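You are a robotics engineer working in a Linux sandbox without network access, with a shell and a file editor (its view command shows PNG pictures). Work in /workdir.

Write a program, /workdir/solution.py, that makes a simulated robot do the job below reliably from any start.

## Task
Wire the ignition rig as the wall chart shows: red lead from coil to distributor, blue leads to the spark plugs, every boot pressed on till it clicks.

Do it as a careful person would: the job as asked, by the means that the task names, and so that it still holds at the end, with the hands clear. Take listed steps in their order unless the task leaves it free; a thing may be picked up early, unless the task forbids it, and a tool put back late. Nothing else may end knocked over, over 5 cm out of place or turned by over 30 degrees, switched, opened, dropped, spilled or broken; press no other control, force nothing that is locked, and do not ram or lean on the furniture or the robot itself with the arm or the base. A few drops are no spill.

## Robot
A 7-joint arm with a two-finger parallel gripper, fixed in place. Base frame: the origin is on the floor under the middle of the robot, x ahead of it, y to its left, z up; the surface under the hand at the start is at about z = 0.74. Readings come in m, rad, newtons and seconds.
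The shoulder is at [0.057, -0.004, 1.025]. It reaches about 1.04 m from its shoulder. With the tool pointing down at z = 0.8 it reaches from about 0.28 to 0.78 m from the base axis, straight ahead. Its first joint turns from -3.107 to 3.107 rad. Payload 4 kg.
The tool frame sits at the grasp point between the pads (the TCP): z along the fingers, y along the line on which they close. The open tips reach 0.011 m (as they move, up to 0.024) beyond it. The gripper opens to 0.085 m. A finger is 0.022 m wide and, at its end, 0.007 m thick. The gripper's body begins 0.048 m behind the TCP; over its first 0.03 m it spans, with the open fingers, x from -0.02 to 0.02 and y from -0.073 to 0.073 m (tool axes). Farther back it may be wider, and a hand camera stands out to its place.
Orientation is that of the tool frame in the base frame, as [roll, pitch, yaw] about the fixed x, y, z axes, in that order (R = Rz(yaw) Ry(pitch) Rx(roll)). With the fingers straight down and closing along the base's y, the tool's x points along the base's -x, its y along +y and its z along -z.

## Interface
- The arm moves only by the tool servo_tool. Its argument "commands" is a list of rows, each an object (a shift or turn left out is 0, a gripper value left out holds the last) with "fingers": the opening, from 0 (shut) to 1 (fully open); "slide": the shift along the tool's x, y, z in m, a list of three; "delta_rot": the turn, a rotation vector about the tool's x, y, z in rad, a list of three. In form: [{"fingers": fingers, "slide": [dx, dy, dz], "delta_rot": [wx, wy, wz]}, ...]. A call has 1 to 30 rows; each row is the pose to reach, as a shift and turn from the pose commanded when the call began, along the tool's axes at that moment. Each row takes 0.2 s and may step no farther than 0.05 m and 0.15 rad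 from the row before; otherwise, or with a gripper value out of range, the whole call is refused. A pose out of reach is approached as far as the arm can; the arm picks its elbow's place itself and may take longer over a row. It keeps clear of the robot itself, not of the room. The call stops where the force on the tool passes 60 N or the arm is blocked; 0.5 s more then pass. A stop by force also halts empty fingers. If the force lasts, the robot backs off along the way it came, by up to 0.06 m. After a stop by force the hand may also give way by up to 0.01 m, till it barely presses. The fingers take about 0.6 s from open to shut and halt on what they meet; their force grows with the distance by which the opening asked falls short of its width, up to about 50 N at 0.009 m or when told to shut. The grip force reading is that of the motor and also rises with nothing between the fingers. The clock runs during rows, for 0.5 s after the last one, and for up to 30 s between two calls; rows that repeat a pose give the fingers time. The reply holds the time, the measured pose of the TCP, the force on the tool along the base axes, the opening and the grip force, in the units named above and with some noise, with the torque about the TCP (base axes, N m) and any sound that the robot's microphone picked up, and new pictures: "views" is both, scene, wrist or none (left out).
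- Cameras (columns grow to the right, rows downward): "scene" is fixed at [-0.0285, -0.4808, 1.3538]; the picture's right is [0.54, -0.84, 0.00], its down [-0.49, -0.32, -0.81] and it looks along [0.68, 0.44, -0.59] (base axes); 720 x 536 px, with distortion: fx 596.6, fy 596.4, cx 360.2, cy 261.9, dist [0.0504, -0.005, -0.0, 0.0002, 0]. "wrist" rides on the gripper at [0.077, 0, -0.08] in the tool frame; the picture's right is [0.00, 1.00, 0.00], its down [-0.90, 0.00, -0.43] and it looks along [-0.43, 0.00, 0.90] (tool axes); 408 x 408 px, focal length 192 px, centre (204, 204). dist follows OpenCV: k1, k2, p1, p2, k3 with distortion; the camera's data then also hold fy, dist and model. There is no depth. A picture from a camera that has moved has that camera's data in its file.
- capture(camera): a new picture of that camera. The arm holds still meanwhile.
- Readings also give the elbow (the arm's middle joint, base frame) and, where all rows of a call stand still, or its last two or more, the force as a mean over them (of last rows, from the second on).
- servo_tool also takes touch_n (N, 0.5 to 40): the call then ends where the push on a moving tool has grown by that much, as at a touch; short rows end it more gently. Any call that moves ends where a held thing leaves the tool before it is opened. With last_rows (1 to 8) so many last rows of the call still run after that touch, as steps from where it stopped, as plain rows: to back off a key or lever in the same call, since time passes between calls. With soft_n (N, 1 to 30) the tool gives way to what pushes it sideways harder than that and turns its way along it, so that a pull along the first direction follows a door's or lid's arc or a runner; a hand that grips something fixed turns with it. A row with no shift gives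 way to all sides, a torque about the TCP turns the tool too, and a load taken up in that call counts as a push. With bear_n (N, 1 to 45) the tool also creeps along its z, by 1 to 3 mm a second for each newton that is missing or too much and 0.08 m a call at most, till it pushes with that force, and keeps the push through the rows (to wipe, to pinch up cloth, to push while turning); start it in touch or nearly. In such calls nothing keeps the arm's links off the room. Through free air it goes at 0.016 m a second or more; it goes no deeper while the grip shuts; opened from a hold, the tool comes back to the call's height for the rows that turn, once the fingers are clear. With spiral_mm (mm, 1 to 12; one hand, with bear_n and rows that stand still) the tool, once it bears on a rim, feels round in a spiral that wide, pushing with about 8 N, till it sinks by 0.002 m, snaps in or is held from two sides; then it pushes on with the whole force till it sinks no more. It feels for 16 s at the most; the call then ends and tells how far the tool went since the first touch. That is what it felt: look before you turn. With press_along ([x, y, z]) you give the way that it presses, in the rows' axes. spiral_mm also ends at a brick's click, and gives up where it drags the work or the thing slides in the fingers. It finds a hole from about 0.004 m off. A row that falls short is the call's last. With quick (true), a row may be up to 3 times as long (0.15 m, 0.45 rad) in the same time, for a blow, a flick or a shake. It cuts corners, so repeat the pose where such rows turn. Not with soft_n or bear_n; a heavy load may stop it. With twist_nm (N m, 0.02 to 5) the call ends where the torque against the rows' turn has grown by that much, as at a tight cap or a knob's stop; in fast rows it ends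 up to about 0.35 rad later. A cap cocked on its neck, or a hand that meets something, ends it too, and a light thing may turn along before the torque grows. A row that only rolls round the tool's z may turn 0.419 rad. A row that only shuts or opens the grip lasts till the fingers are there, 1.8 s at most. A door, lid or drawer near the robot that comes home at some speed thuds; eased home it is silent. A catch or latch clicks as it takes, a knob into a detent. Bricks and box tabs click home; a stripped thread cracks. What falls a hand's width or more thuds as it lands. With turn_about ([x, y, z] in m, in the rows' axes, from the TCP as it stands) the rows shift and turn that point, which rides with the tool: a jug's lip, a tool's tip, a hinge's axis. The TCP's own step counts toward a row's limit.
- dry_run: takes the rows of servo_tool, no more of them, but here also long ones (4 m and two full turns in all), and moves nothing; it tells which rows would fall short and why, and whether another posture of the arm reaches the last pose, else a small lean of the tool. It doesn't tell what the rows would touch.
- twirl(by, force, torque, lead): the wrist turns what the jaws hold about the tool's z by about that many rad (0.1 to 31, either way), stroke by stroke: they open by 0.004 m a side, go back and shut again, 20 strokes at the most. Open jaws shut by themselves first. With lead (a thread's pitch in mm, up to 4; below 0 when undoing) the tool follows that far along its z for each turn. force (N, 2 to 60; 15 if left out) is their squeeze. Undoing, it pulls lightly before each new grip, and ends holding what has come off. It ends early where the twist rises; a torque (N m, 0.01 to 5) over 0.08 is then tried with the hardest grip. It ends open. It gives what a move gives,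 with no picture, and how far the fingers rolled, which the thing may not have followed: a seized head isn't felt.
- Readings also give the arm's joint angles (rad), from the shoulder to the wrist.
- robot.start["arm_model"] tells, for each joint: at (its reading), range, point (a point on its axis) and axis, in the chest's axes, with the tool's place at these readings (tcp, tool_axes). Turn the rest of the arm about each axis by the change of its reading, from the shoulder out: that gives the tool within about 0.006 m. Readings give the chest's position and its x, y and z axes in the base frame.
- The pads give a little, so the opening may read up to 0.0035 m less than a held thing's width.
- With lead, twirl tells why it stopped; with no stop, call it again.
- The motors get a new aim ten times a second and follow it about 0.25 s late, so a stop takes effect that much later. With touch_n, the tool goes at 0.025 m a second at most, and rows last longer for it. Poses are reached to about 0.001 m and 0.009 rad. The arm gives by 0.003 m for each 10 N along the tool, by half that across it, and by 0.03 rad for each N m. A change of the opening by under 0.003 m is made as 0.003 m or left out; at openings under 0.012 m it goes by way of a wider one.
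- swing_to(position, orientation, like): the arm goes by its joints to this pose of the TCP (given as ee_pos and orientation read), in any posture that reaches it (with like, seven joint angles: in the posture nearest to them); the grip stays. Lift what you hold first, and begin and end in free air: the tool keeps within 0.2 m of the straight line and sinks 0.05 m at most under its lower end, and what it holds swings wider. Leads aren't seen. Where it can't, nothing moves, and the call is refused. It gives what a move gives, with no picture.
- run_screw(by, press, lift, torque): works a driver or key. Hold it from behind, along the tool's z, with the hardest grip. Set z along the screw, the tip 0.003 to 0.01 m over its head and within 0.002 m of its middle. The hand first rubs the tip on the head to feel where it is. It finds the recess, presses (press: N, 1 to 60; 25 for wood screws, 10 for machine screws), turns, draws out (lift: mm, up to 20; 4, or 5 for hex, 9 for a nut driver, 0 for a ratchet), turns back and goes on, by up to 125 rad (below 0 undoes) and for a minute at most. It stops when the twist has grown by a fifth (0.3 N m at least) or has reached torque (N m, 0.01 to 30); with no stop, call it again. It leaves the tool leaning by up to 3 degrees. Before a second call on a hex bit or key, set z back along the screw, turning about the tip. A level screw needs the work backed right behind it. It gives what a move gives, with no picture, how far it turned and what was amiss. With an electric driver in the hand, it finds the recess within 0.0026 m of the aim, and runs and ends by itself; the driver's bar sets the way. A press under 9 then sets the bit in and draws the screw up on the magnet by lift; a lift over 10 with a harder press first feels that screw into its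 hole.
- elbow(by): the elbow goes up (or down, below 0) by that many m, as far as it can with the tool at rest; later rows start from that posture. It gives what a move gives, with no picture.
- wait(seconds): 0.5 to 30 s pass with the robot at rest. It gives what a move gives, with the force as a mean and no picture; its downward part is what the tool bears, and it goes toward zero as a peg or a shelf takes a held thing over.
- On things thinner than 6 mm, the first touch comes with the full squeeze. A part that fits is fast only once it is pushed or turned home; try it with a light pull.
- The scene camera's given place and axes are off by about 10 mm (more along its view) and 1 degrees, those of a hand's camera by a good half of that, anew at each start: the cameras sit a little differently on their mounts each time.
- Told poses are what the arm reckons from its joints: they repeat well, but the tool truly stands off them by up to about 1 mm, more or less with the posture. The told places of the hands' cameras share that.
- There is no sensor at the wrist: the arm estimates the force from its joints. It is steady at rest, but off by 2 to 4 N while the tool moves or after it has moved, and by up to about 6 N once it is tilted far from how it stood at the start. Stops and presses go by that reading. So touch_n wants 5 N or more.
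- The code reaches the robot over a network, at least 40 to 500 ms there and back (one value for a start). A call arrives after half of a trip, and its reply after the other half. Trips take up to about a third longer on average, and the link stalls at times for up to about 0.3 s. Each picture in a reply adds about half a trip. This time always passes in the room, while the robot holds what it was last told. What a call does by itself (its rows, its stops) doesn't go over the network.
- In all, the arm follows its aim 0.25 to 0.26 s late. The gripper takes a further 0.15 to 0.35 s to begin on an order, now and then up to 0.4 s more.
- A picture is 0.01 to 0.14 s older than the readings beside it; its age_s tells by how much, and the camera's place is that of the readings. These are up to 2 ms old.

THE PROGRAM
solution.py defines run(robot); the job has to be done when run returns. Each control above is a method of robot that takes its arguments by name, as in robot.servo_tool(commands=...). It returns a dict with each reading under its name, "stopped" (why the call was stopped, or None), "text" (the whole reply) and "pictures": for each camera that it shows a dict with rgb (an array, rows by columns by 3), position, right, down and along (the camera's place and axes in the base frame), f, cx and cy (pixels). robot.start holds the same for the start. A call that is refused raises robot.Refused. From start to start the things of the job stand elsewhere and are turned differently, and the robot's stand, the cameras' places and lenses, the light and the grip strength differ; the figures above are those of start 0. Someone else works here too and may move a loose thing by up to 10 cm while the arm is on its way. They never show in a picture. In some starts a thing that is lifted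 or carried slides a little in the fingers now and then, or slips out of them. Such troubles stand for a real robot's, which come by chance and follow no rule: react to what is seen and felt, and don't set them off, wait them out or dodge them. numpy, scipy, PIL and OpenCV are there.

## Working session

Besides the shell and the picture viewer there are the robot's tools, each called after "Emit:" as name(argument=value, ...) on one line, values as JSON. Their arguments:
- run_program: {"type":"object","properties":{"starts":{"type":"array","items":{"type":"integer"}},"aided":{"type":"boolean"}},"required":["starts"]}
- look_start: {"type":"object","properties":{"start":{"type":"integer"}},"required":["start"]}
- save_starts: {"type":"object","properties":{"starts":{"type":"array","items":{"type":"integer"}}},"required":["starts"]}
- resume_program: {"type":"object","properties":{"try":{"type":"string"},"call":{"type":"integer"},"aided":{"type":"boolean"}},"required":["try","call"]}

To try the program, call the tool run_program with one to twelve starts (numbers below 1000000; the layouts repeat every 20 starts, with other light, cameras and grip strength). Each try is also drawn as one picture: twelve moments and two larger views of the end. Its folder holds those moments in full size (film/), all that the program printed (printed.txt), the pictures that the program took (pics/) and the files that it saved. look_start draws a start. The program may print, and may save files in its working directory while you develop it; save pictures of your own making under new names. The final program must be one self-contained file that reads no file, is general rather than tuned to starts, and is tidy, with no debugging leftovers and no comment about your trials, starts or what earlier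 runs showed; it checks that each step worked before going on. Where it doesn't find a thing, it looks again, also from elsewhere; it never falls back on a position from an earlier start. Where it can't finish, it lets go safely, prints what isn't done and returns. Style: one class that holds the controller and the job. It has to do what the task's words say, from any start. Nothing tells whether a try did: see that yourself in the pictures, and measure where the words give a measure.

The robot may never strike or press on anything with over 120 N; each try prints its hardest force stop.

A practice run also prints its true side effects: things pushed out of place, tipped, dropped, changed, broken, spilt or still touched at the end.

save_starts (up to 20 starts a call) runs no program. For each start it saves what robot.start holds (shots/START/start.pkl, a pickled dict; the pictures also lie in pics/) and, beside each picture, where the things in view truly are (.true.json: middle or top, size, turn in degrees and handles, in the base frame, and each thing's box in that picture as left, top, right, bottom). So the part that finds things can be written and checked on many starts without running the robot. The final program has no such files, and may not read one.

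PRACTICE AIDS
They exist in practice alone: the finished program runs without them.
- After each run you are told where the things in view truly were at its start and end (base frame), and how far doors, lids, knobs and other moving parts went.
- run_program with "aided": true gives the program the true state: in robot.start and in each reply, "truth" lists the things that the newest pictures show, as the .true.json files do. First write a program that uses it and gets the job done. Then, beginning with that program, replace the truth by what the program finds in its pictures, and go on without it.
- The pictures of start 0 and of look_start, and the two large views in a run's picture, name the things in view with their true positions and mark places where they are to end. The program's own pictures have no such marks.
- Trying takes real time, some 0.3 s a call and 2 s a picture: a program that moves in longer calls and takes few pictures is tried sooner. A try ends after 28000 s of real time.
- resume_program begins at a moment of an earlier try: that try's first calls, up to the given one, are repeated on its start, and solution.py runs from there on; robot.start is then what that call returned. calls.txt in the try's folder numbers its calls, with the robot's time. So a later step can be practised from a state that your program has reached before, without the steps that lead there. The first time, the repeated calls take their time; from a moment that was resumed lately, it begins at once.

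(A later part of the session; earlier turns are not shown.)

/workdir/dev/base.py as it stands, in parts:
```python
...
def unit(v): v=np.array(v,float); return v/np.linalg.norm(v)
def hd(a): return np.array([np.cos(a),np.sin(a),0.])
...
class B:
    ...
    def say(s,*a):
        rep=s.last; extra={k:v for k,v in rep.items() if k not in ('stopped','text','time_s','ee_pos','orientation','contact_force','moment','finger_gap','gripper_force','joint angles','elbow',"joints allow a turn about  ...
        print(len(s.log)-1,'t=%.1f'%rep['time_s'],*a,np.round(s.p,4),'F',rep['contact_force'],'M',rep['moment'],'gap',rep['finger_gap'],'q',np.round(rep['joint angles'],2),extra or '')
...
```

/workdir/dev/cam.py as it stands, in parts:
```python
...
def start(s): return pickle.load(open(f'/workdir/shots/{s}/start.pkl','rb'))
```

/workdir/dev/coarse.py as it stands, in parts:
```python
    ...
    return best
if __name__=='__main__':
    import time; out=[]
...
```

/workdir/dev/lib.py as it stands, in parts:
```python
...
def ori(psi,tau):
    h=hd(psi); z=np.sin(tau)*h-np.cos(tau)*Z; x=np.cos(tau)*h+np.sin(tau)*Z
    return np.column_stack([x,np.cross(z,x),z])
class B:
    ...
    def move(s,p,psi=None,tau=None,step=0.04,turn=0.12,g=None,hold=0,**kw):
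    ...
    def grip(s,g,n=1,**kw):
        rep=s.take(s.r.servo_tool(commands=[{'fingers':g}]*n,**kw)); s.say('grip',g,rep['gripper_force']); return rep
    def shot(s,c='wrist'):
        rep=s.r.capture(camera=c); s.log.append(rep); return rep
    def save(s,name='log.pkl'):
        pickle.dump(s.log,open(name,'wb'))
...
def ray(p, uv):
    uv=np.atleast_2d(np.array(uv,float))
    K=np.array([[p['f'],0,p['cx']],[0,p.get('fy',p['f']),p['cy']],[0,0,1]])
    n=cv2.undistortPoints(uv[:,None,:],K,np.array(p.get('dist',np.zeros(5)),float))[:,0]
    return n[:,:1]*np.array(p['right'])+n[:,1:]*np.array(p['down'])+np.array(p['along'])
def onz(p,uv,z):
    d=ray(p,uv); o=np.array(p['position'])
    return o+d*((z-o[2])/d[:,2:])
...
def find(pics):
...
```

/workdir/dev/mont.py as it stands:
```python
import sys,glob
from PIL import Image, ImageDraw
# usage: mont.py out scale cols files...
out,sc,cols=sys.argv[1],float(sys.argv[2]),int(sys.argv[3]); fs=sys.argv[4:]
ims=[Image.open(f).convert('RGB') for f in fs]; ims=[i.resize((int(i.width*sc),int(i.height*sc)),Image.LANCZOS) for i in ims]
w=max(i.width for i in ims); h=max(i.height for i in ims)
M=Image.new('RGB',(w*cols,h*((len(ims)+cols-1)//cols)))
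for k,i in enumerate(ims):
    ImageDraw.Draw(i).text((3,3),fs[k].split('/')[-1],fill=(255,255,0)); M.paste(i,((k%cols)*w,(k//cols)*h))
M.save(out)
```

Emit:
run_program(starts=[0,1,7])

```text
start 0: the program ran to its end; ended at 42 s after 15 calls; force stops 0; side effects: none; picture: runs/003_start0/film.png
truly, at the start (base frame, m): red ignition lead middle [0.701, -0.231, 0.745]; red lead short boot middle [0.801, -0.114, 0.749], turned -42.0 degrees; red lead short boot middle [0.597, -0.345, 0.749], turned -42.0 degrees; blue ignition lead middle [0.622, -0.052, 0.749]; blue lead short boot middle [0.808, 0.072, 0.749], turned -60.0 degrees; blue lead long boot middle [0.436, -0.192, 0.757], turned -49.0 degrees; blue ignition lead middle [0.569, -0.183, 0.745]; blue lead short boot middle [0.734, -0.032, 0.749], turned -50.0 degrees; blue lead long boot middle [0.401, -0.345, 0.749], turned -44.0 degrees; blue ignition lead middle [0.601, -0.154, 0.749]; blue lead short boot middle [0.778, -0.016, 0.749], turned -52.0 degrees; blue lead long boot middle [0.408, -0.285, 0.749], turned 124.0 degrees; blue ignition lead middle [0.685, -0.217, 0.745]; blue lead short boot middle [0.824, -0.041, 0.749], turned -39.0 degrees; blue lead long boot middle [0.538, -0.398, 0.749], turned -39.0 degrees
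truly, at the end (base frame, m): red ignition lead middle [0.701, -0.231, 0.745]; red lead short boot middle [0.801, -0.114, 0.749], turned -42.0 degrees; red lead short boot middle [0.597, -0.345, 0.749], turned -42.0 degrees; blue ignition lead middle [0.622, -0.052, 0.749]; blue lead short boot middle [0.808, 0.072, 0.749], turned -60.0 degrees; blue lead long boot middle [0.436, -0.192, 0.757], turned -49.0 degrees; blue ignition lead middle [0.569, -0.183, 0.745]; blue lead short boot middle [0.734, -0.032, 0.749], turned -50.0 degrees; blue lead long boot middle [0.401, -0.345, 0.749], turned -44.0 degrees; blue ignition lead middle [0.601, -0.154, 0.749]; blue lead short boot middle [0.778, -0.016, 0.749], turned -52.0 degrees; blue lead long boot middle [0.408, -0.285, 0.749], turned 124.0 degrees; blue ignition lead middle [0.685, -0.217, 0.745]; blue lead short boot middle [0.824, -0.041, 0.749], turned -39.0 degrees; blue lead long boot middle [0.538, -0.398, 0.749], turned -39.0 degrees
[-0.7, 1.1, -0.2] M [-0.15, -0.02, 0.09] gap 0.0852 q [-0.82 -0.05 -0.61  2.18  0.35  0.66 -0.84] {'mean force': [-0.77, 0.37, 0.1]}
4 t=14.3 move [-0.5 -0.1 -0.9] 0.004 [0.5314 0.0052 0.9441] F [0.6, 0.5, 1.4] M [-0.11, 0.21, 0.08] gap 0.0852 q [-0.21  0.44 -0.64  1.87  0.87  0.93 -1.7 ] {'mean force': [0.6, 0.47, 0.92]}
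5 t=16.7 move [ 0.1 -0.4  0.4] 0.006 [ 0.3522 -0.1687  0.9154] F [-0.7, 0.9, -0.9] M [-0.23, -0.28, 0.09] gap 0.0852 q [-0.83  0.08 -0.49  2.41  0.71  0.35 -1.09] {'mean force': [-0.95, 0.31, -0.99]}
6 t=19.5 move [ 0.3  0.4 -0.8] 0.001 [ 0.3873 -0.1592  0.9142] F [0.3, 1.7, -1.0] M [-0.26, 0.12, -0.1] gap 0.0852 q [-0.33  0.38 -0.31  2.    0.65  1.   -2.23] {'mean force': [0.23, 1.44, -0.37]}
7 t=21.5 move [-0.4 -0.2  0.7] 0.004 [ 0.5232 -0.0529  0.9535] F [0.1, 0.2, 1.1] M [-0.07, -0.02, -0.05] gap 0.0852 q [-0.16  0.61 -0.29  1.38  0.33  1.4  -2.56] {'mean force': [0.81, 0.97, 0.5]}
8 t=23.9 move [-0.1  0.2 -0.4] 0.002 [0.5718 0.0295 0.9146] F [-0.5, 1.7, 0.3] M [-0.1, 0.0, 0.0] gap 0.0852 q [ 0.09  0.72 -0.38  1.4   0.66  1.33 -2.24] {'mean force': [-0.56, 1.83, 0.24]}
9 t=27.7 move [0.7 0.3 0.2] 0.003 [0.5432 0.0012 0.9152] F [-0.7, 0.4, -0.5] M [-0.09, -0.22, 0.16] gap 0.0852 q [-0.63  0.48 -0.86  2.03  0.92  0.51 -0.87] {'mean force': [-0.54, 0.37, -0.09]}
10 t=30.1 move [ 0.  -0.9 -0.4] 0.007 [ 0.5311 -0.0464  0.9146] F [-0.1, 0.9, -0.1] M [-0.13, -0.05, 0.08] gap 0.0852 q [-1.15  0.9  -1.39  1.88  0.84  0.81  0.26] {'mean force': [-0.1, 0.43, -0.15]}
11 t=32.4 move [-0.1  0.8  0.2] 0.006 [ 0.5562 -0.0557  0.9152] F [0.2, -1.1, -0.9] M [0.15, -0.06, 0.09] gap 0.0852 q [-0.96  1.19 -1.52  1.42  0.79  1.4   1.14] {'mean force': [0.07, -0.91, -0.61]}
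12 t=34.8 move [ 0.2 -0.3 -0.2] 0.002 [ 0.4234 -0.15    0.9448] F [-1.5, 0.1, 1.2] M [-0.2, -0.3, -0.03] gap 0.0852 q [-1.61  0.94 -1.62  1.95  0.74  1.01  0.55] {'mean force': [-1.67, -0.15, 1.31]}
13 t=37.2 move [-0.5 -0.2  0.3] 0.004 [ 0.3406 -0.1938  0.8953] F [-0.3, 0.6, 0.7] M [-0.13, 0.1, 0.2] gap 0.0852 q [-1.92  0.57 -1.39  2.37  0.83  0.4  -0.08] {'mean force': [-0.71, 0.34, 0.28]}
14 t=40.0 move [ 0.5 -0.3 -0.5] 0.009 [ 0.381  -0.198   0.9022] F [-0.1, -0.2, 1.1] M [-0.03, -0.19, -0.06] gap 0.0852 q [-1.16  0.7  -0.93  1.7   0.45  1.27 -0.7 ] {'mean force': [-0.14, -0.44, 1.06]}
15 t=42.2 move [-0.3  0.5  1. ] 0.005 [ 0.5457 -0.0375  0.9237] F [-1.2, -0.3, 1.0] M [-0.03, -0.17, -0.12] gap 0.0852 q [-0.6   0.84 -0.86  1.3   0.39  1.4  -1.02] {'mean force': [-0.53, 0.15, 0.08]}

start 1: the program ran to its end; ended at 36 s after 14 calls; force stops 0; side effects: none; picture: runs/003_start1/film.png
truly, at the start (base frame, m): red ignition lead middle [0.373, -0.604, 0.745]; red lead short boot middle [0.526, -0.586, 0.749], turned -85.0 degrees; red lead short boot middle [0.219, -0.622, 0.749], turned -83.0 degrees; blue ignition lead middle [0.402, -0.463, 0.745]; blue lead short boot middle [0.626, -0.461, 0.749], turned -90.0 degrees; blue lead long boot middle [0.169, -0.46, 0.749], turned -90.0 degrees; blue ignition lead middle [0.319, -0.497, 0.745]; blue lead short boot middle [0.543, -0.487, 0.749], turned -88.0 degrees; blue lead long boot middle [0.086, -0.503, 0.749], turned -88.0 degrees; blue ignition lead middle [0.296, -0.582, 0.749]; blue lead short boot middle [0.519, -0.557, 0.749], turned -85.0 degrees; blue lead long boot middle [0.064, -0.583, 0.749], turned -93.0 degrees; blue ignition lead middle [0.393, -0.6, 0.749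]; blue lead short boot middle [0.61, -0.655, 0.749], turned 76.0 degrees; blue lead long boot middle [0.163, -0.563, 0.749], turned -98.0 degrees
truly, at the end (base frame, m): red ignition lead middle [0.373, -0.604, 0.745]; red lead short boot middle [0.526, -0.586, 0.749], turned -85.0 degrees; red lead short boot middle [0.219, -0.622, 0.749], turned -83.0 degrees; blue ignition lead middle [0.402, -0.463, 0.745]; blue lead long boot middle [0.169, -0.46, 0.749], turned -90.0 degrees; blue ignition lead middle [0.319, -0.497, 0.745]; blue lead long boot middle [0.086, -0.503, 0.749], turned -88.0 degrees; blue ignition lead middle [0.296, -0.582, 0.749]; blue lead short boot middle [0.519, -0.557, 0.749], turned -85.0 degrees; blue lead long boot middle [0.064, -0.583, 0.749], turned -93.0 degrees; blue ignition lead middle [0.393, -0.6, 0.749]; blue lead short boot middle [0.61, -0.655, 0.749], turned 76.0 degrees; blue lead long boot middle [0.163, -0.563, 0.749], turned -98.0 degrees
1] M [-0.07, -0.26, 0.22] gap 0.0853 q [-1.12 -0.02 -0.39  2.16  0.46  0.76 -1.14] {'mean force': [-1.36, 0.13, -0.07]}
3 t=8.6 move [ 0.2 -0.2 -0.5] 0.002 [ 0.4502 -0.2942  0.9445] F [-0.6, -0.9, -0.7] M [0.07, -0.21, 0.16] gap 0.0853 q [-0.76  0.47 -0.51  1.77  0.8   0.97 -1.73] {'mean force': [-0.17, -0.88, -0.46]}
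4 t=11.0 move [ 0.1 -0.6  0.6] 0.002 [ 0.2001 -0.2946  0.9156] F [-0.3, -0.4, -0.2] M [0.13, -0.31, 0.04] gap 0.0853 q [-1.21  0.07 -0.35  2.42  0.79  0.43 -1.4 ] {'mean force': [-0.41, -0.64, -0.14]}
5 t=13.8 move [-0.2  0.  -0.9] 0.007 [ 0.231  -0.312   0.9141] F [0.5, 0.4, 1.0] M [-0.06, -0.18, 0.08] gap 0.0853 q [-0.9   0.39 -0.24  1.98  0.59  1.04 -2.32] {'mean force': [0.35, 0.39, 0.85]}
6 t=15.8 move [-0.3 -0.5  0.6] 0.004 [ 0.4034 -0.3305  0.9534] F [0.4, 0.8, -0.3] M [-0.14, 0.08, 0.0] gap 0.0853 q [-0.79  0.64 -0.22  1.32  0.28  1.43 -2.61] {'mean force': [0.76, 0.28, -0.17]}
7 t=18.2 move [ 0.1  0.1 -0.9] 0.005 [ 0.4955 -0.3045  0.9141] F [0.3, -0.2, 0.3] M [0.07, -0.09, 0.06] gap 0.0853 q [-0.54  0.78 -0.3   1.26  0.6   1.4  -2.25] {'mean force': [0.17, 0.05, 0.26]}
8 t=21.9 move [-0.2 -0.   0.6] 0.004 [ 0.4544 -0.3046  0.9156] F [0.2, -0.2, -0.8] M [0.02, -0.09, 0.12] gap 0.0853 q [-1.15  0.46 -0.72  1.98  0.9   0.52 -0.97] {'mean force': [0.2, -0.27, -0.68]}
9 t=24.3 move [ 0.2 -0.1 -0.7] 0.005 [ 0.4142 -0.3301  0.9143] F [-0.1, 0.6, -0.4] M [-0.15, 0.0, -0.07] gap 0.0853 q [-1.76  0.82 -1.3   1.89  0.8   0.72  0.17] {'mean force': [-0.4, 0.31, -0.26]}
10 t=26.7 move [ 0.1  0.1 -0.1] 0.005 [ 0.4247 -0.3553  0.9149] F [-0.3, 0.8, 0.2] M [-0.15, 0.06, -0.03] gap 0.0853 q [-1.63  1.16 -1.47  1.44  0.76  1.31  1.07] {'mean force': [-0.4, 0.68, 0.07]}
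11 t=29.1 move [-0.2  0.9 -0.1] 0.006 [ 0.2638 -0.3291  0.9449] F [-0.2, -0.4, 0.8] M [0.11, 0.02, 0.07] gap 0.0853 q [-2.28  0.83 -1.57  2.02  0.69  0.87  0.46] {'mean force': [-0.13, -0.23, 0.27]}
12 t=31.5 move [-0.7 -0.4  0.8] 0.002 [ 0.1739 -0.305   0.8958] F [0.6, -1.0, -0.5] M [0.22, 0.01, 0.01] gap 0.0853 q [-2.54  0.39 -1.32  2.44  0.71  0.26 -0.13] {'mean force': [0.27, -0.62, -0.6]}
13 t=34.3 move [ 0.8 -0.1 -0.6] 0.004 [ 0.2008 -0.335   0.9021] F [-0.8, 1.1, 0.0] M [-0.14, -0.09, -0.06] gap 0.0853 q [-1.8   0.64 -0.86  1.75  0.36  1.2  -0.75] {'mean force': [-0.67, 0.92, 0.01]}
14 t=36.5 move [-0.2 -0.2  0.3] 0.005 [ 0.4298 -0.3351  0.923 ] F [-0.1, -0.7, 0.5] M [-0.01, 0.16, -0.04] gap 0.0853 q [-1.24  0.83 -0.81  1.27  0.35  1.39 -1.09] {'mean force': [0.29, -0.44, 0.05]}

start 7: the program ran to its end; ended at 43 s after 15 calls; force stops 0; side effects: none; picture: runs/003_start7/film.png
truly, at the start (base frame, m): red ignition lead middle [0.603, 0.39, 0.745]; red lead short boot middle [0.601, 0.544, 0.749], turned -2.0 degrees; red lead short boot middle [0.608, 0.235, 0.749], turned 5.0 degrees; blue ignition lead middle [0.47, 0.352, 0.745]; blue lead short boot middle [0.483, 0.576, 0.749], turned -4.0 degrees; blue lead long boot middle [0.453, 0.12, 0.749], turned -4.0 degrees; blue ignition lead middle [0.487, 0.241, 0.745]; blue lead short boot middle [0.493, 0.465, 0.749], turned -2.0 degrees; blue lead long boot middle [0.475, 0.008, 0.749], turned -2.0 degrees; blue ignition lead middle [0.525, 0.394, 0.745]; blue lead short boot middle [0.544, 0.617, 0.749], turned -9.0 degrees; blue lead long boot middle [0.521, 0.161, 0.749], turned 2.0 degrees; blue ignition lead middle [0.561, 0.142, 0.748]; blue lead short boot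 middle [0.639, 0.351, 0.75], turned -44.0 degrees; blue lead long boot middle [0.514, -0.085, 0.749], turned -4.0 degrees
truly, at the end (base frame, m): red ignition lead middle [0.603, 0.39, 0.745]; red lead short boot middle [0.601, 0.544, 0.749], turned -2.0 degrees; blue ignition lead middle [0.47, 0.352, 0.745]; blue lead short boot middle [0.483, 0.576, 0.749], turned -4.0 degrees; blue lead long boot middle [0.453, 0.12, 0.749], turned -4.0 degrees; blue ignition lead middle [0.487, 0.241, 0.745]; blue lead short boot middle [0.493, 0.465, 0.749], turned -2.0 degrees; blue lead long boot middle [0.475, 0.008, 0.749], turned -2.0 degrees; blue ignition lead middle [0.525, 0.394, 0.745]; blue lead short boot middle [0.544, 0.617, 0.749], turned -9.0 degrees; blue ignition lead middle [0.561, 0.142, 0.748]; blue lead short boot middle [0.639, 0.351, 0.75], turned -44.0 degrees; blue lead long boot middle [0.514, -0.085, 0.749], turned -4.0 degrees
  0.75 -0.99] {'mean force': [2.03, 0.04, -2.0]}
4 t=13.3 move [-1.2  0.2 -1.2] 0.005 [0.2978 0.3802 0.9438] F [1.8, -0.8, -0.4] M [0.09, 0.18, -0.1] gap 0.0851 q [ 0.63  0.54 -0.96  1.86  0.98  1.16 -2.02] {'mean force': [1.7, -0.38, -0.57]}
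5 t=15.9 move [-0.1 -0.2  1.1] 0.008 [0.2989 0.1298 0.9161] F [2.2, -0.4, -1.4] M [0.17, 0.22, -0.3] gap 0.0851 q [-0.17 -0.06 -0.97  2.52  0.68  0.44 -1.4 ] {'mean force': [2.06, -0.22, -1.28]}
6 t=19.0 move [-0.4  0.3 -0.4] 0.008 [0.3166 0.1615 0.9146] F [1.4, -0.4, -0.2] M [0.04, 0.11, -0.22] gap 0.0851 q [ 0.33  0.42 -0.82  2.08  0.71  1.17 -2.61] {'mean force': [0.87, -0.62, -0.35]}
7 t=21.1 move [-0.1 -0.5  0.6] 0.005 [0.3349 0.3332 0.9534] F [0.2, -0.1, -1.3] M [-0.08, -0.04, -0.06] gap 0.0851 q [ 0.59  0.62 -0.67  1.47  0.47  1.44 -2.9 ] {'mean force': [0.42, 0.14, -0.24]}
8 t=23.6 move [-0.1  0.3 -0.3] 0.003 [0.3095 0.4257 0.9147] F [2.8, -0.9, -0.1] M [0.19, 0.44, -0.27] gap 0.0851 q [ 0.9   0.8  -0.7   1.38  0.81  1.5  -2.52] {'mean force': [2.45, -0.64, -0.27]}
9 t=27.6 move [-0.6 -0.4  0.5] 0.007 [0.309  0.3842 0.9155] F [2.3, 1.4, -0.6] M [-0.06, 0.35, -0.11] gap 0.0851 q [ 0.25  0.57 -1.17  2.09  1.23  0.76 -1.39] {'mean force': [1.98, 1.19, -0.62]}
10 t=30.1 move [ 0.7  0.2 -0.1] 0.003 [0.3357 0.3442 0.9149] F [1.9, 0.9, -0.6] M [0.06, 0.3, -0.06] gap 0.0851 q [-0.22  0.94 -1.55  2.04  1.09  0.86 -0.2 ] {'mean force': [1.74, 0.7, -0.45]}
11 t=32.6 move [-0.2  0.3 -0.7] 0.004 [0.3602 0.3549 0.9143] F [0.1, -1.0, 0.6] M [0.18, -0.04, -0.04] gap 0.0851 q [-0.1   1.25 -1.68  1.64  0.93  1.35  0.81] {'mean force': [0.13, -1.05, 0.55]}
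12 t=35.1 move [-1.  -0.1  0.6] 0.01 [0.334  0.1939 0.9456] F [1.5, 0.9, 0.0] M [-0.03, 0.22, -0.04] gap 0.0851 q [-0.75  0.99 -1.85  2.17  0.9   1.02  0.11] {'mean force': [1.57, 0.7, 0.04]}
13 t=37.6 move [ 4.5 12.9  7.4] 0.105 [0.3141 0.1175 0.9024] F [2.1, 0.3, -0.9] M [0.23, 0.38, -0.1] gap 0.0851 q [-1.18  0.51 -1.68  2.53  0.92  0.39 -0.33] {'out of reach, approached as far as the arm can': 'row 7 (row 7: joint 4 at its end (1 is at the shoulder); short by 0.015 m and 0.105 rad)'}
14 t=40.7 move [-0.1 -0.2  0.1] 0.004 [0.3398 0.1298 0.9028] F [-0.1, 1.8, -0.5] M [-0.2, -0.03, -0.04] gap 0.0851 q [-0.36  0.61 -1.04  1.92  0.39  1.14 -0.85] {'mean force': [0.18, 1.14, -0.09]}
15 t=43.0 move [ 0.3 -0.2  0.1] 0.004 [0.3402 0.3598 0.9228] F [-1.0, -0.9, -0.2] M [0.26, -0.07, -0.09] gap 0.0851 q [ 0.27  0.79 -0.94  1.46  0.39  1.31 -1.22] {'mean force': [-0.45, -0.65, 0.61]}
```

```bash
cd /workdir; python3 dev/mont.py /tmp/a.png 1 4 $(ls runs/003_start1/pics/*wrist.png | tail -13 | head -12)
```

```text
(no output)
```

View /tmp/a.png

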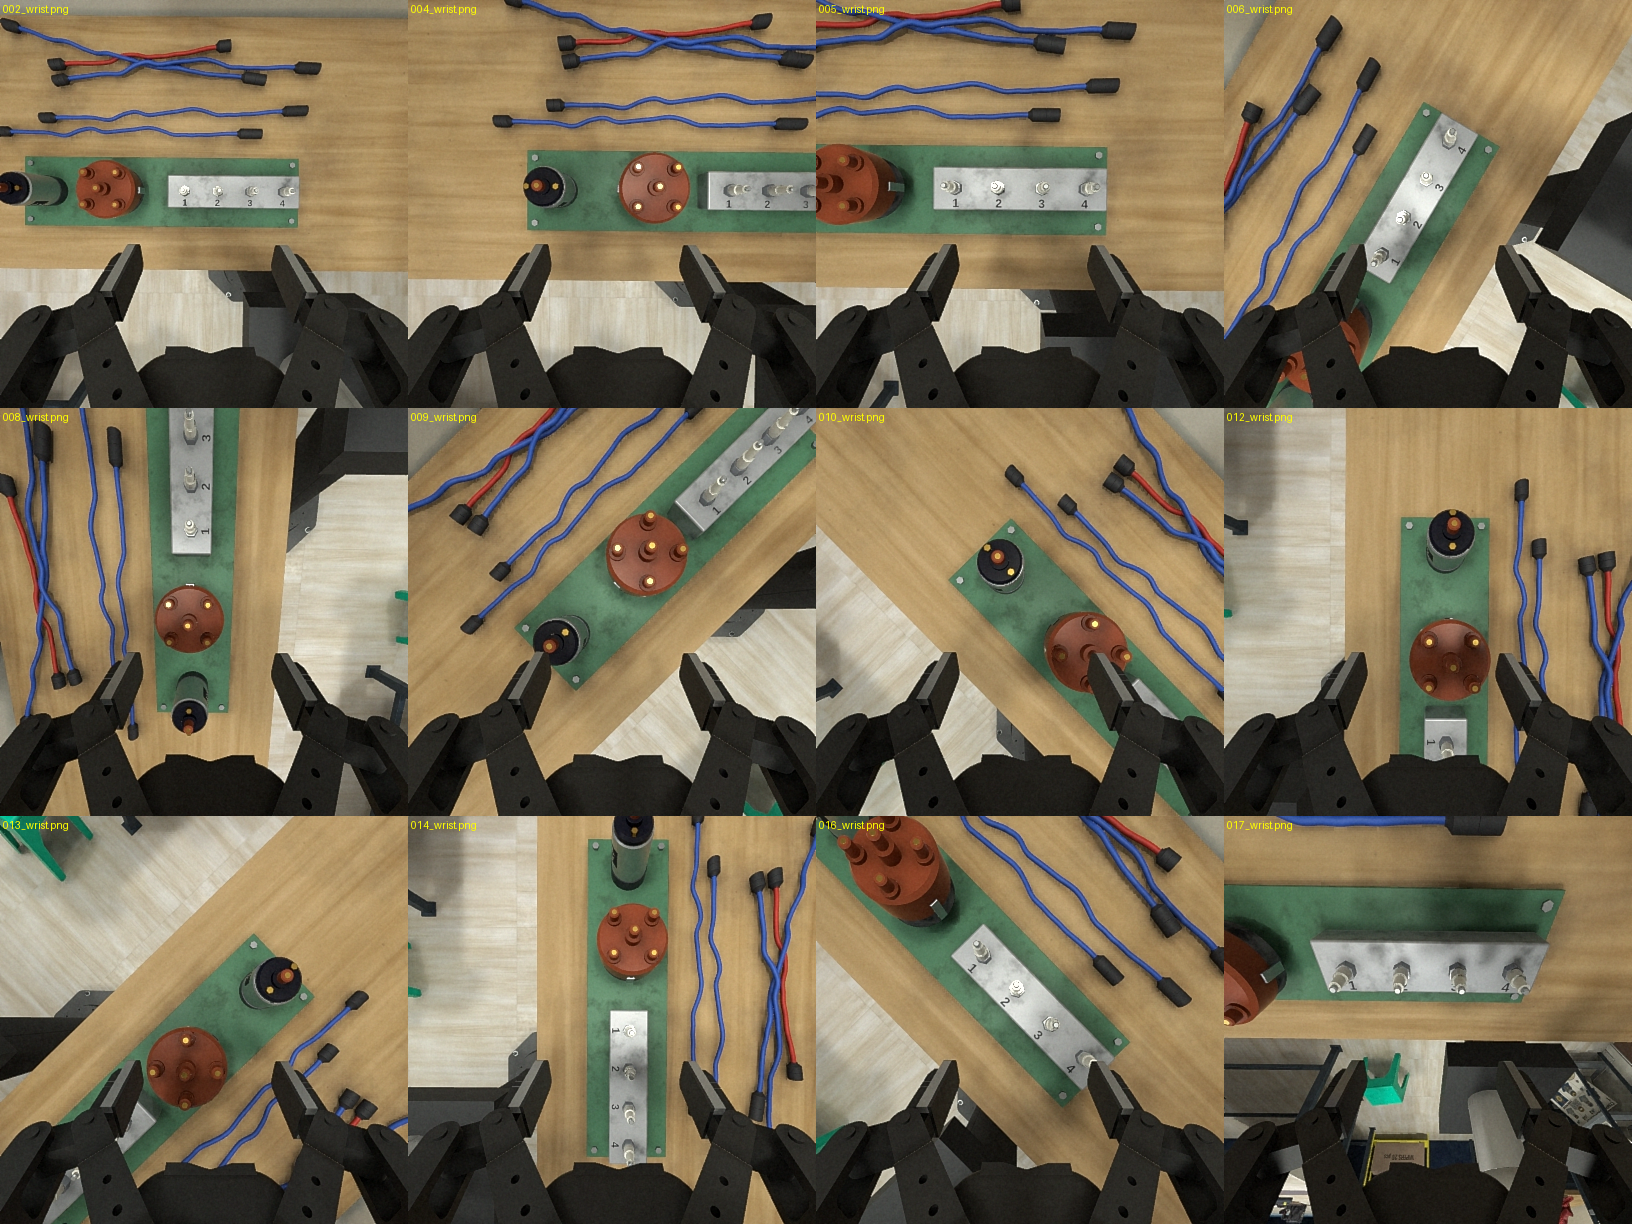

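```bash
cd /workdir/dev; cat > ba.py <<'EOF'
import sys; from lib import *
from scipy.optimize import least_squares
def views(path):
    L=pickle.load(open(path,'rb')); return [r['pictures']['wrist'] for r in L[1:] if 'wrist' in r.get('pictures',{})]
def fix(p,h):
    R=np.array([p['right'],p['down'],p['along']]).T; R=Rot.from_matrix(R).as_matrix()
    q=dict(p); q['position']=p['position']+R@h[:3]; R=R@Rot.from_rotvec(h[3:6]).as_matrix()
    q['right'],q['down'],q['along']=R.T
    if len(h)>6: q['f']=p['f']*(1+h[6]); q['cx']=p['cx']+h[7]; q['cy']=p['cy']+h[7]
    return q
def pj(p,X):
    c=(np.atleast_2d(X)-p['position'])@np.array([p['right'],p['down'],p['along']]).T
    return c[:,:2]/c[:,2:]*p['f']+[p['cx'],p['cy']]
def patch(p,X,half,res):
    n=int(half/res); g=np.arange(-n,n+1)*res
    G=np.stack(np.meshgrid(g,g,[0]),-1).reshape(-1,3)+X
    uv=pj(p,G).astype(np.float32).reshape(2*n+1,2*n+1,2)
    return cv2.remap(p['rgb'],uv[...,0],uv[...,1],cv2.INTER_CUBIC).astype(np.float32),n
def detect(p,X,kind,gate):
    res=0.0005; im,n=patch(p,X,gate+0.008,res); r,g,b=im[...,0]+5,im[...,1]+5,im[...,2]+5
    if kind=='bolt': f=-(g-(r+b)/2)/(r+g+b); r0,r1=0.0052,0.008
    else: f=np.log(g); r0,r1=0.003,0.0052
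    m=int(r1/res); d=np.hypot(*np.meshgrid(*[np.arange(-m,m+1)*res]*2))
    t=np.clip((r0-d)/0.0015+0.5,0,1).astype(np.float32); mask=(d<=r1).astype(np.float32)
    c=np.nan_to_num(cv2.matchTemplate(f,t,cv2.TM_CCOEFF_NORMED,mask=mask),nan=0,posinf=0,neginf=0)
    i,j=np.unravel_index(c.argmax(),c.shape)
    if min(i,j)==0 or max(i,j)==c.shape[0]-1: return None,0
    dx=0.5*(c[i,j+1]-c[i,j-1])/(2*c[i,j]-c[i,j+1]-c[i,j-1]); dy=0.5*(c[i+1,j]-c[i-1,j])/(2*c[i,j]-c[i+1,j]-c[i-1,j])
    return pj(p,X+np.array([j+dx+m-n,i+dy+m-n,0])*res)[0],c[i,j]
M0=np.array([[-.248,-.053,.751],[-.248,.053,.751],[.248,-.053,.751],[.248,.053,.751],[-.075,0,.85],[-.098,-.023,.842],[-.052,-.023,.842],[-.098,.023,.842],[-.052,.023,.842],[-.205,0,.86]])
K=['bolt']*4+['tip']*6
def W(g,M): return M@Rot.from_rotvec([0,0,g[2]]).as_matrix().T+[g[0],g[1],0]
def solve(V,g,M,free=True):
    h=np.zeros(8); M=M.copy(); M1=M.copy()
    for it,gate in enumerate((0.016,0.012,0.008,0.005,0.003,0.003)):
        obs=[]
        for k,p in enumerate(V):
            q=fix(p,h)
            for i,X in enumerate(W(g,M)):
                uv=pj(q,X)[0]; d=unit(X-q['position'])
                if min(uv)<8 or max(uv)>400 or uv[1]>240 or d[2]>-0.7: continue
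                o,c=detect(q,X,K[i],gate)
                if c>0.75: obs.append((k,i,o,c))
        def res(x):
            Q=[fix(p,x[:8]) for p in V]; X=W(x[8:11],x[11:].reshape(-1,3))
            return np.r_[np.concatenate([pj(Q[k],X[i])[0]-o for k,i,o,c in obs]),x[:3]/0.01*0.3,x[3:6]/0.02*0.3,x[6]/1e-4,x[7]/1e-3,(x[11:]-M1.ravel())/(0.02 if free else 1e-5)*0.3]
        s=least_squares(res,np.r_[h,g,M.ravel()],loss='cauchy',f_scale=max(0.4,gate*100),x_scale=0.01); h=s.x[:8]; g=s.x[8:11]; M=s.x[11:].reshape(-1,3)
        e=s.fun[:2*len(obs)].reshape(-1,2)
    print(len(obs),'med',np.median(np.linalg.norm(e,axis=1)),'90%',np.percentile(np.linalg.norm(e,axis=1),90),np.bincount([o[1] for o in obs]))
    return h,g,M
if __name__=='__main__':
    np.set_printoptions(suppress=True,precision=4)
    out={}
    for s in (0,1,7):
        V=views(f'../runs/003_start{s}/log.pkl'); g=np.array(find(V[:2])[1:])
        h,g,M=solve(V,g,M0); c=M[:4].mean(0)*[1,1,0]; a=np.arctan2(*(M[2]+M[3]-M[0]-M[1])[1::-1])
        g=np.r_[W(g,c[None])[0,:2],g[2]+a]; M=(M-c)@Rot.from_rotvec([0,0,a]).as_matrix()
        print(s,h,g,np.degrees(g[2])); print(M*1000); out[s]=(h,g,M)
    pickle.dump(out,open('ba.pkl','wb'))
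EOF
time python3 ba.py 2>&1 | grep -v Warn
```

```text
58 med 0.11877344878034335 90% 0.19718019922472527 [4 7 2 5 8 7 7 8 6 4]
0 [ 0.0024  0.0009 -0.0014  0.0127 -0.009   0.0074 -0.     -0.    ] [ 0.4831 -0.0831  3.9274] 225.02308733833044
[[-243.2611  -52.0648  750.934 ]
 [-243.1441   52.0648  751.0716]
 [ 242.8477  -51.7307  753.0888]
 [ 243.5576   51.7307  751.4293]
 [ -67.2187    0.0769  849.506 ]
 [ -89.8239  -22.5545  841.4133]
 [ -44.5951  -22.5469  841.608 ]
 [ -89.7548   22.6834  841.3872]
 [ -44.6052   22.6936  841.5357]
 [-202.4253    0.0354  848.8037]]
64 med 0.19136216193434957 90% 0.3696005335529509 [6 8 3 5 6 8 7 8 7 6]
1 [-0.0028 -0.0034 -0.0093 -0.0032  0.0033 -0.0112  0.     -0.    ] [ 0.3335 -0.3509  3.1421] 180.0269405324634
[[-243.3861  -51.9344  750.653 ]
 [-242.8615   51.9344  751.4047]
 [ 242.7917  -51.6937  754.1401]
 [ 243.4559   51.6937  752.2553]
 [ -67.0832   -0.056   849.2053]
 [ -89.638   -22.6601  841.1948]
 [ -44.4171  -22.7589  840.9515]
 [ -89.6465   22.632   841.1049]
 [ -44.4277   22.5242  840.8608]
 [-201.8432   -0.0857  849.3083]]
65 med 0.10034768640494059 90% 0.19426707400706644 [6 8 3 5 9 8 7 8 7 4]
7 [ 0.0016  0.0022 -0.012  -0.0058  0.0078 -0.0041 -0.     -0.    ] [0.3502 0.2824 4.7126] 270.0132937549383
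[[-243.5094  -51.9424  751.2027]
 [-242.9837   51.9424  751.7199]
 [ 243.2148  -51.7969  751.6129]
 [ 243.2784   51.7969  751.5263]
 [ -67.3142    0.1261  849.488 ]
 [ -89.9571  -22.4733  841.2612]
 [ -44.7773  -22.4854  841.2926]
 [ -89.9616   22.8221  841.2227]
 [ -44.7064   22.7107  841.6261]
 [-202.0299    0.1484  849.7364]]
real	0m12.438s
user	0m17.790s
sys	0m0.302s
```

```bash
cd /workdir/dev; cat > meas.py <<'EOF'
from ba import *
np.set_printoptions(suppress=True,precision=4)
h,g,M=pickle.load(open('ba.pkl','rb'))[0]
V=[fix(p,h) for p in views('../runs/002_start0/log.pkl')]
def loc(X): return (np.atleast_2d(X)-[g[0],g[1],0])@Rot.from_rotvec([0,0,g[2]]).as_matrix()
def onv(p,uv,v=0):
    d=ray(p,uv); n=hd(g[2]+np.pi/2); t=(v-loc(p['position'])[0,1])/(d@n); return loc(p['position']+d*t[:,None])
p=V[4]
print('plug tips',onv(p,[(132,190),(62,191)]))
print('plug1 insul top L/R',onv(p,[(126.5,186),(139.5,186)]),'shoulder',onv(p,[(125,167),(144.5,167)]),'hex top',onv(p,[(125,151),(148,151)]))
print('centre tower',onv(p,[(278.5,219),(296.5,219),(272,202),(300,202)]))
print('tower2',onv(p,[(253,198),(273,198),(247,178),(275,178)],-0.0226))
print('board',loc(onz(V[1],[(19,157),(19,247),(379,151),(381,242)],0.748)))
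print('block',loc(onz(V[1],[(181,177),(183,220),(4,179)],0.782)), loc(onz(p,[(166,123),(177,163)],0.782)))
print('wall',loc(onz(p,[(60,217),(400,212)],0.74)),'front',loc(onz(V[1],[(20,103),(400,96)],0.74)))
# orthographic front view in plane v=0 and top view of boots
def ortho(p,O,a,b,w,hh,res):
    G=O+np.arange(w)[None,:,None]*res*np.array(a)+np.arange(hh)[:,None,None]*res*np.array(b)
    uv=pj(p,W(g,G.reshape(-1,3))).astype(np.float32).reshape(hh,w,2); return cv2.remap(p['rgb'],uv[...,0],uv[...,1],cv2.INTER_CUBIC)
im=ortho(V[1],np.array([0.05,0.07,0.7575]),[1,0,0],[0,-1,0],700,250,0.0002)
im2=ortho(V[0],np.array([-0.26,0.21,0.7495]),[1,0,0],[0,-1,0],700,600,0.0002)
im=np.vstack([im,im2]).copy(); im[::50,::5]=255; im[::5,::50]=255
cv2.imwrite('/tmp/a.png',im[...,::-1])
import json
for s in (0,1,7,3,9):
    d=start(s) if 0 else None
EOF
python3 meas.py
```

```text
plug tips [[ 0.0479 -0.      0.8226]
 [ 0.1026 -0.      0.8227]]
plug1 insul top L/R [[ 0.0527 -0.      0.8192]
 [ 0.0425  0.      0.8193]] shoulder [[ 0.0563 -0.      0.8021]
 [ 0.0404 -0.      0.8024]] hex top [[ 0.0584 -0.      0.7867]
 [ 0.0391  0.      0.7871]]
centre tower [[-0.0605 -0.      0.8468]
 [-0.0732 -0.      0.847 ]
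 [-0.0576 -0.      0.8338]
 [-0.078  -0.      0.8341]]
tower2 [[-0.0382 -0.0226  0.8396]
 [-0.0505 -0.0226  0.8398]
 [-0.0357 -0.0226  0.8257]
 [-0.0535 -0.0226  0.826 ]]
board [[ 0.256  -0.0647  0.748 ]
 [ 0.2565  0.064   0.748 ]
 [-0.2571 -0.065   0.748 ]
 [-0.2567  0.0636  0.748 ]]
block [[ 0.0197 -0.0272  0.782 ]
 [ 0.0179  0.0263  0.782 ]
 [ 0.2419 -0.0281  0.782 ]] [[ 0.0191 -0.0253  0.782 ]
 [ 0.0192  0.0268  0.782 ]]
wall [[ 0.3754  0.3385  0.74  ]
 [-0.4809  0.3253  0.74  ]] front [[ 0.2621 -0.1471  0.74  ]
 [-0.2968 -0.1473  0.74  ]]
```

View /tmp/a.png

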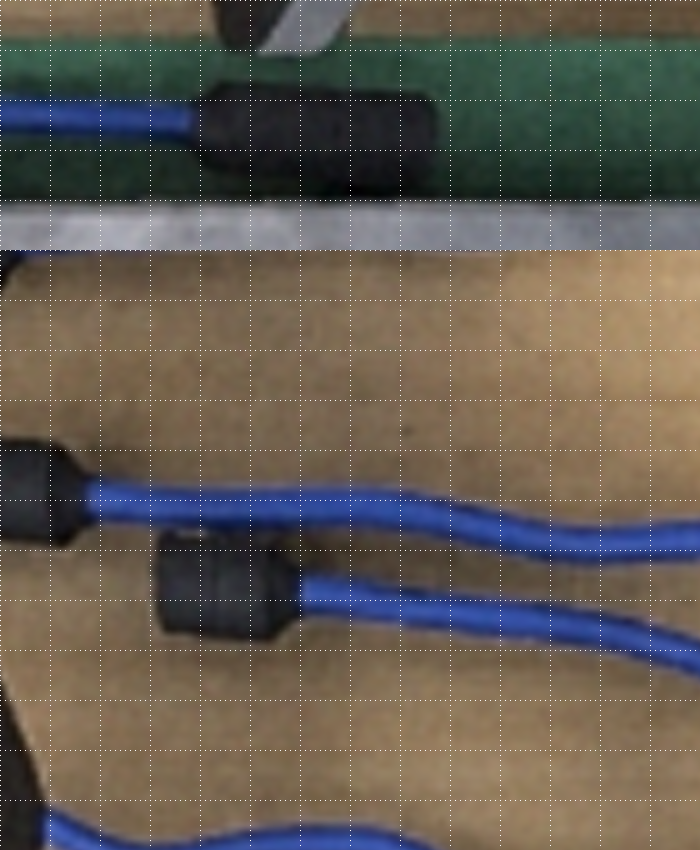

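```bash
cd /workdir; cat > dev/e3lib.py <<'EOF'
import builtins
LOG=open('log.txt','w')
def print(*a): builtins.print(*a,file=LOG,flush=True)
np.set_printoptions(suppress=True,precision=4,linewidth=200)
def leads(rep):
    out=[]
    for t in rep['truth']:
        if 'corners' in t: out.append([t])
        else: out[-1].append(t)
    return out
def grasp(b,c,a,L,th,D):
    a=unit(a); psi=np.arctan2(a[1],a[0]); R=ori(psi,th); m=np.array(c)+a*L/2
    cor=np.array([-0.011,0,0.0235]); p=m-D*a-0.0075*Z-R@cor
    b.move(p+0.1*Z,psi,th,g=0.4,hold=2,views='both')
    b.move(p+0.015*Z,psi,th,hold=2,views='both')
    b.move(p,psi,th,touch_n=8,hold=2,views='wrist')
    b.grip(0,views='both')
    mt=b.R.T@(m-b.p); print('mouth',mt)
    b.move(b.p+0.12*Z,psi,th,hold=2,views='both')
    return mt
def show(b,rep):
    for t in rep['truth']:
        if 'size' in t and (t['centre'][2]>0.76): print('   ',t['name'],t['centre'],t.get('yaw'),t.get('tilt'))
def insert(b,post,mt,psi,th,depth):
    tau=th-np.pi/2; R=ori(psi,tau); p=post-R@mt
    b.move(p+0.07*Z,psi,tau,hold=2,views='both'); show(b,b.last)
    b.move(p+0.01*Z,psi,tau,hold=2,views='both'); show(b,b.last)
    for d in np.arange(0,depth,0.003):
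        b.move(p-d*Z,psi,tau,hold=2,step=0.003); show(b,b.last)
        if b.last['contact_force'][2]>45 or 'click' in b.last['text']: break
    print(b.last['text'][:900])
    b.shot(); b.shot('scene')
    b.grip(0.35,views='both'); show(b,b.last)
    b.move(b.p-0.06*R[:,2],psi,tau,hold=1,views='both')
    b.move(b.p-0.1*R[:,2]+0.1*Z,psi,tau,hold=1,views='both'); show(b,b.last)
EOF
cat > dev/e3.py <<'EOF'
def run(robot):
    b=B(robot)
    try:
        yaw=3.1421; u=hd(yaw); v=np.cross(Z,u); o=np.array([0.3335,-0.3509,0]); P=lambda a,c,z:o+a*u+c*v+z*Z
        d=np.radians
        mt=grasp(b,[0.169,-0.46,0.749],[-1,0,0],0.046,d(55),0.025)
        insert(b,P(0.048,0,0.8225),mt,yaw+d(45),d(55),0.04)
        print(b.shot('scene')['truth'])
    finally:
        b.save()
EOF
cat dev/lib.py dev/e3lib.py dev/e3.py > solution.py
```

```text
(no output)
```

Emit:
run_program(starts=[1], aided=true)

```text
start 1: the program ran to its end; ended at 33 s after 22 calls; force stops 0; side effects: none; picture: runs/004_start1/film.png
truly, at the start (base frame, m): red ignition lead middle [0.373, -0.604, 0.745]; red lead short boot middle [0.526, -0.586, 0.749], turned -85.0 degrees; red lead short boot middle [0.219, -0.622, 0.749], turned -83.0 degrees; blue ignition lead middle [0.402, -0.463, 0.745]; blue lead short boot middle [0.626, -0.461, 0.749], turned -90.0 degrees; blue lead long boot middle [0.169, -0.46, 0.749], turned -90.0 degrees; blue ignition lead middle [0.319, -0.497, 0.745]; blue lead short boot middle [0.543, -0.487, 0.749], turned -88.0 degrees; blue lead long boot middle [0.086, -0.503, 0.749], turned -88.0 degrees; blue ignition lead middle [0.296, -0.582, 0.749]; blue lead short boot middle [0.519, -0.557, 0.749], turned -85.0 degrees; blue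 lead long boot middle [0.064, -0.583, 0.749], turned -93.0 degrees; blue ignition lead middle [0.393, -0.6, 0.749]; blue lead short boot middle [0.61, -0.655, 0.749], turned 76.0 degrees; blue lead long boot middle [0.163, -0.563, 0.749], turned -98.0 degrees
truly, at the end (base frame, m): red ignition lead middle [0.373, -0.604, 0.745]; red lead short boot middle [0.526, -0.586, 0.749], turned -85.0 degrees; blue ignition lead middle [0.426, -0.382, 0.885]; blue lead short boot middle [0.566, -0.427, 0.756], turned 133.0 degrees; blue lead long boot middle [0.285, -0.35, 0.829], turned -112.0 degrees; blue ignition lead middle [0.319, -0.497, 0.745]; blue lead short boot middle [0.543, -0.487, 0.749], turned -88.0 degrees; blue lead long boot middle [0.086, -0.503, 0.749], turned -88.0 degrees; blue ignition lead middle [0.296, -0.582, 0.749]; blue lead short boot middle [0.519, -0.557, 0.749], turned -85.0 degrees; blue lead long boot middle [0.064, -0.583, 0.749], turned -93.0 degrees; blue ignition lead middle [0.393, -0.6, 0.749]; blue lead short boot middle [0.61, -0.655, 0.749], turned 76.0 degrees; blue lead long boot middle [0.163, -0.563, 0.749], turned -98.0 degrees
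```

```bash
cd /workdir; R=runs/004_start1; sed 's/{.mean force[^}]*}//' $R/log.txt | cut -c1-260 | head -60; ls $R/pics/*scene.png | wc -l; python3 dev/mont.py /tmp/a.png 0.56 4 $(ls $R/pics/*scene.png | tail -12);  python3 dev/mont.py /tmp/b.png 0.9 4 $(ls $R/pics/*wrist.png | tail -12)
```

```text
1 t=2.7 move [ 0.1  0.4 -0.4] 0.005 [ 0.184  -0.4596  0.8636] F [0.3, 1.0, 1.3] M [-0.12, -0.26, 0.06] gap 0.0335 q [-0.85  1.02  0.07  1.27  0.65  1.57 -2.48] 
2 t=4.3 move [ 0.1 -0.4  0.1] 0.006 [ 0.184  -0.4604  0.7791] F [0.4, 1.5, 1.2] M [-0.11, -0.19, 0.4] gap 0.0335 q [-0.85  1.16  0.07  1.25  0.64  1.46 -2.57] 
3 t=6.0 move [ 0.2 -0.1  0.4] 0.007 [ 0.1841 -0.4601  0.7644] F [1.1, 1.2, 2.5] M [-0.13, -0.35, 0.31] gap 0.0335 q [-0.85  1.18  0.07  1.25  0.64  1.44 -2.57] 
4 t=7.3 grip 0 54.2 [ 0.1842 -0.4601  0.7645] F [1.2, 1.4, 2.8] M [-0.14, -0.33, 0.32] gap 0.0176 q [-0.85  1.18  0.07  1.25  0.64  1.44 -2.57] 
mouth [0.0094 0.0003 0.0401]
5 t=9.0 move [ 0.1 -0.2  0.1] 0.004 [ 0.1843 -0.4603  0.8846] F [1.2, 0.7, -0.1] M [-0.05, -0.06, 0.26] gap 0.0176 q [-0.86  0.98  0.06  1.26  0.65  1.6  -2.46] 
6 t=13.0 move [ 0.  -0.3  0.1] 0.006 [ 0.2749 -0.3623  0.9309] F [-1.7, -0.3, -1.6] M [0.05, -0.09, -0.06] gap 0.0176 q [-1.79  0.72 -0.67  1.57 -0.14  1.24 -1.1 ] 
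    blue lead long boot [0.286, -0.35, 0.915] -112.0 1
7 t=14.4 move [ 0.2  1.1 -0.9] 0.005 [ 0.2751 -0.3609  0.8699] F [-0.8, -0.2, -0.4] M [-0.05, 0.07, -0.07] gap 0.0176 q [-1.78  0.82 -0.65  1.64 -0.1   1.09 -1.06] 
    blue lead long boot [0.287, -0.349, 0.855] -112.0 1
8 t=16.2 move [-0.1 -0.9  0.6] 0.005 [ 0.2748 -0.3629  0.8614] F [-0.1, 0.1, 0.7] M [-0.11, 0.22, -0.1] gap 0.0176 q [-1.77  0.83 -0.64  1.63 -0.09  1.08 -1.06] 
    blue lead long boot [0.286, -0.35, 0.846] -112.0 1
9 t=17.6 move [ 0.4 -0.1  0.5] 0.004 [ 0.2753 -0.3621  0.8583] F [-0.1, -0.7, 4.2] M [-0.07, 0.19, 0.09] gap 0.0176 q [-1.78  0.84 -0.64  1.64 -0.1   1.07 -1.05] 
    blue lead long boot [0.287, -0.35, 0.843] -112.0 1
10 t=19.0 move [-1.3 -0.1  0.3] 0.004 [ 0.2736 -0.3621  0.8551] F [-2.6, -2.0, 3.6] M [0.04, 0.19, 0.09] gap 0.0176 q [-1.78  0.84 -0.64  1.64 -0.09  1.06 -1.05] 
    blue lead long boot [0.285, -0.35, 0.84] -112.0 1
11 t=20.3 move [-0.5 -0.4  1.5] 0.007 [ 0.2744 -0.3624  0.8533] F [-3.8, -1.6, 9.6] M [0.06, 0.24, 0.02] gap 0.0176 q [-1.76  0.84 -0.63  1.64 -0.09  1.07 -1.06] 
    blue lead long boot [0.286, -0.35, 0.838] -112.0 1
12 t=21.7 move [-0.9 -0.5  1.7] 0.004 [ 0.274  -0.3625  0.8505] F [-5.6, -0.2, 12.1] M [-0.03, 0.36, 0.06] gap 0.0176 q [-1.77  0.85 -0.63  1.64 -0.09  1.06 -1.05] 
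    blue lead long boot [0.285, -0.35, 0.835] -112.0 1
13 t=23.0 move [-1.1 -0.1  3. ] 0.005 [ 0.2738 -0.3621  0.8488] F [-7.8, -1.2, 20.5] M [0.13, 0.14, 0.03] gap 0.0176 q [-1.77  0.85 -0.63  1.65 -0.1   1.05 -1.04] 
    blue lead long boot [0.285, -0.35, 0.834] -112.0 1
14 t=24.6 move [-1.1 -0.4  1.6] 0.004 [ 0.2738 -0.3624  0.8444] F [-10.1, -1.5, 22.2] M [0.2, 0.2, 0.17] gap 0.0176 q [-1.77  0.86 -0.62  1.64 -0.09  1.05 -1.04] 
    blue lead long boot [0.285, -0.35, 0.829] -112.0 1
15 t=25.9 move [-1.1 -0.4  4.6] 0.003 [ 0.2738 -0.3624  0.8444] F [-13.8, -0.6, 33.2] M [0.33, 0.03, 0.17] gap 0.0176 q [-1.77  0.86 -0.62  1.64 -0.09  1.05 -1.04] 
    blue lead long boot [0.285, -0.35, 0.829] -112.0 1
16 t=27.5 move [-1.2 -0.6  7.5] 0.01 [ 0.2737 -0.3626  0.8443] F [-17.7, 1.9, 48.7] M [0.52, -0.01, 0.25] gap 0.0176 q [-1.76  0.86 -0.62  1.64 -0.09  1.05 -1.03] 
    blue lead long boot [0.285, -0.35, 0.829] -112.0 1
time_s: 27.5
ee_pos: [0.2737, -0.3626, 0.8443]
orientation: [3.141, 0.62, -2.351]
contact_force: [-17.7, 1.9, 48.7]
mean force: [-17.67, 2.01, 48.7]
moment: [0.52, -0.01, 0.25]
finger_gap: 0.0176
gripper_force: 53.7
joint angles: [-1.765, 0.864, -0.621, 1.639, -0.094, 1.054, -1.035]
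elbow: [-0.008, -0.31, 1.3009]
joints allow a turn about the tool's z of: [2.793, -5.236]
chest position: [-0.0007, 0.0006, 1.0249]
chest axes: [[1.0, 0.0, 0.0009], [0.0, 1.0, -0.0006], [-0.0009, 0.0006, 1.0]]
19 t=29.6 grip 0.35 0.1 [ 0.2737 -0.3625  0.8442] F [-0.3, -0.6, -0.1] M [-0.06, 0.16, 0.03] gap 0.0292 q [-1.76  0.86 -0.62  1.64 -0.1   1.06 -1.03] 
    blue lead long boot [0.285, -0.35, 0.829] -112.0 1
20 t=30.9 move [  6.6   3.5 -20.5] 0.017 [ 0.256  -0.3833  0.8728] F [-0.8, 0.1, 0.3] M [-0.05, 0.06, -0.18] gap 0.0295 q [-1.78  0.82 -0.61  1.58 -0.1   1.15 -1.02] 
21 t=32.7 move [ 0.9 -0.8 -0.1] 0.006 [ 0.2164 -0.4247  1.0546] F [-0.5, 0.1, -0.7] M [-0.01, 0.05, -0.14] gap 0.0292 q [-1.82  0.7  -0.63  1.13 -0.15  1.71 -1.11] 
    blue lead long boot [0.285, -0.35, 0.829] -112.0 1
[{'name': 'red ignition lead', 'centre': [0.373, -0.604, 0.745], 'corners': [[0.513, -0.587, 0.749], [0.513, -0.587, 0.749], [0.232, -0.62, 0.749], [0.232, -0.62, 0.749]], 'top_z': 0.749}, {'name': 'red lead short boot', 'centre': [0.526, -0.586, 0.749], 'size
12
```

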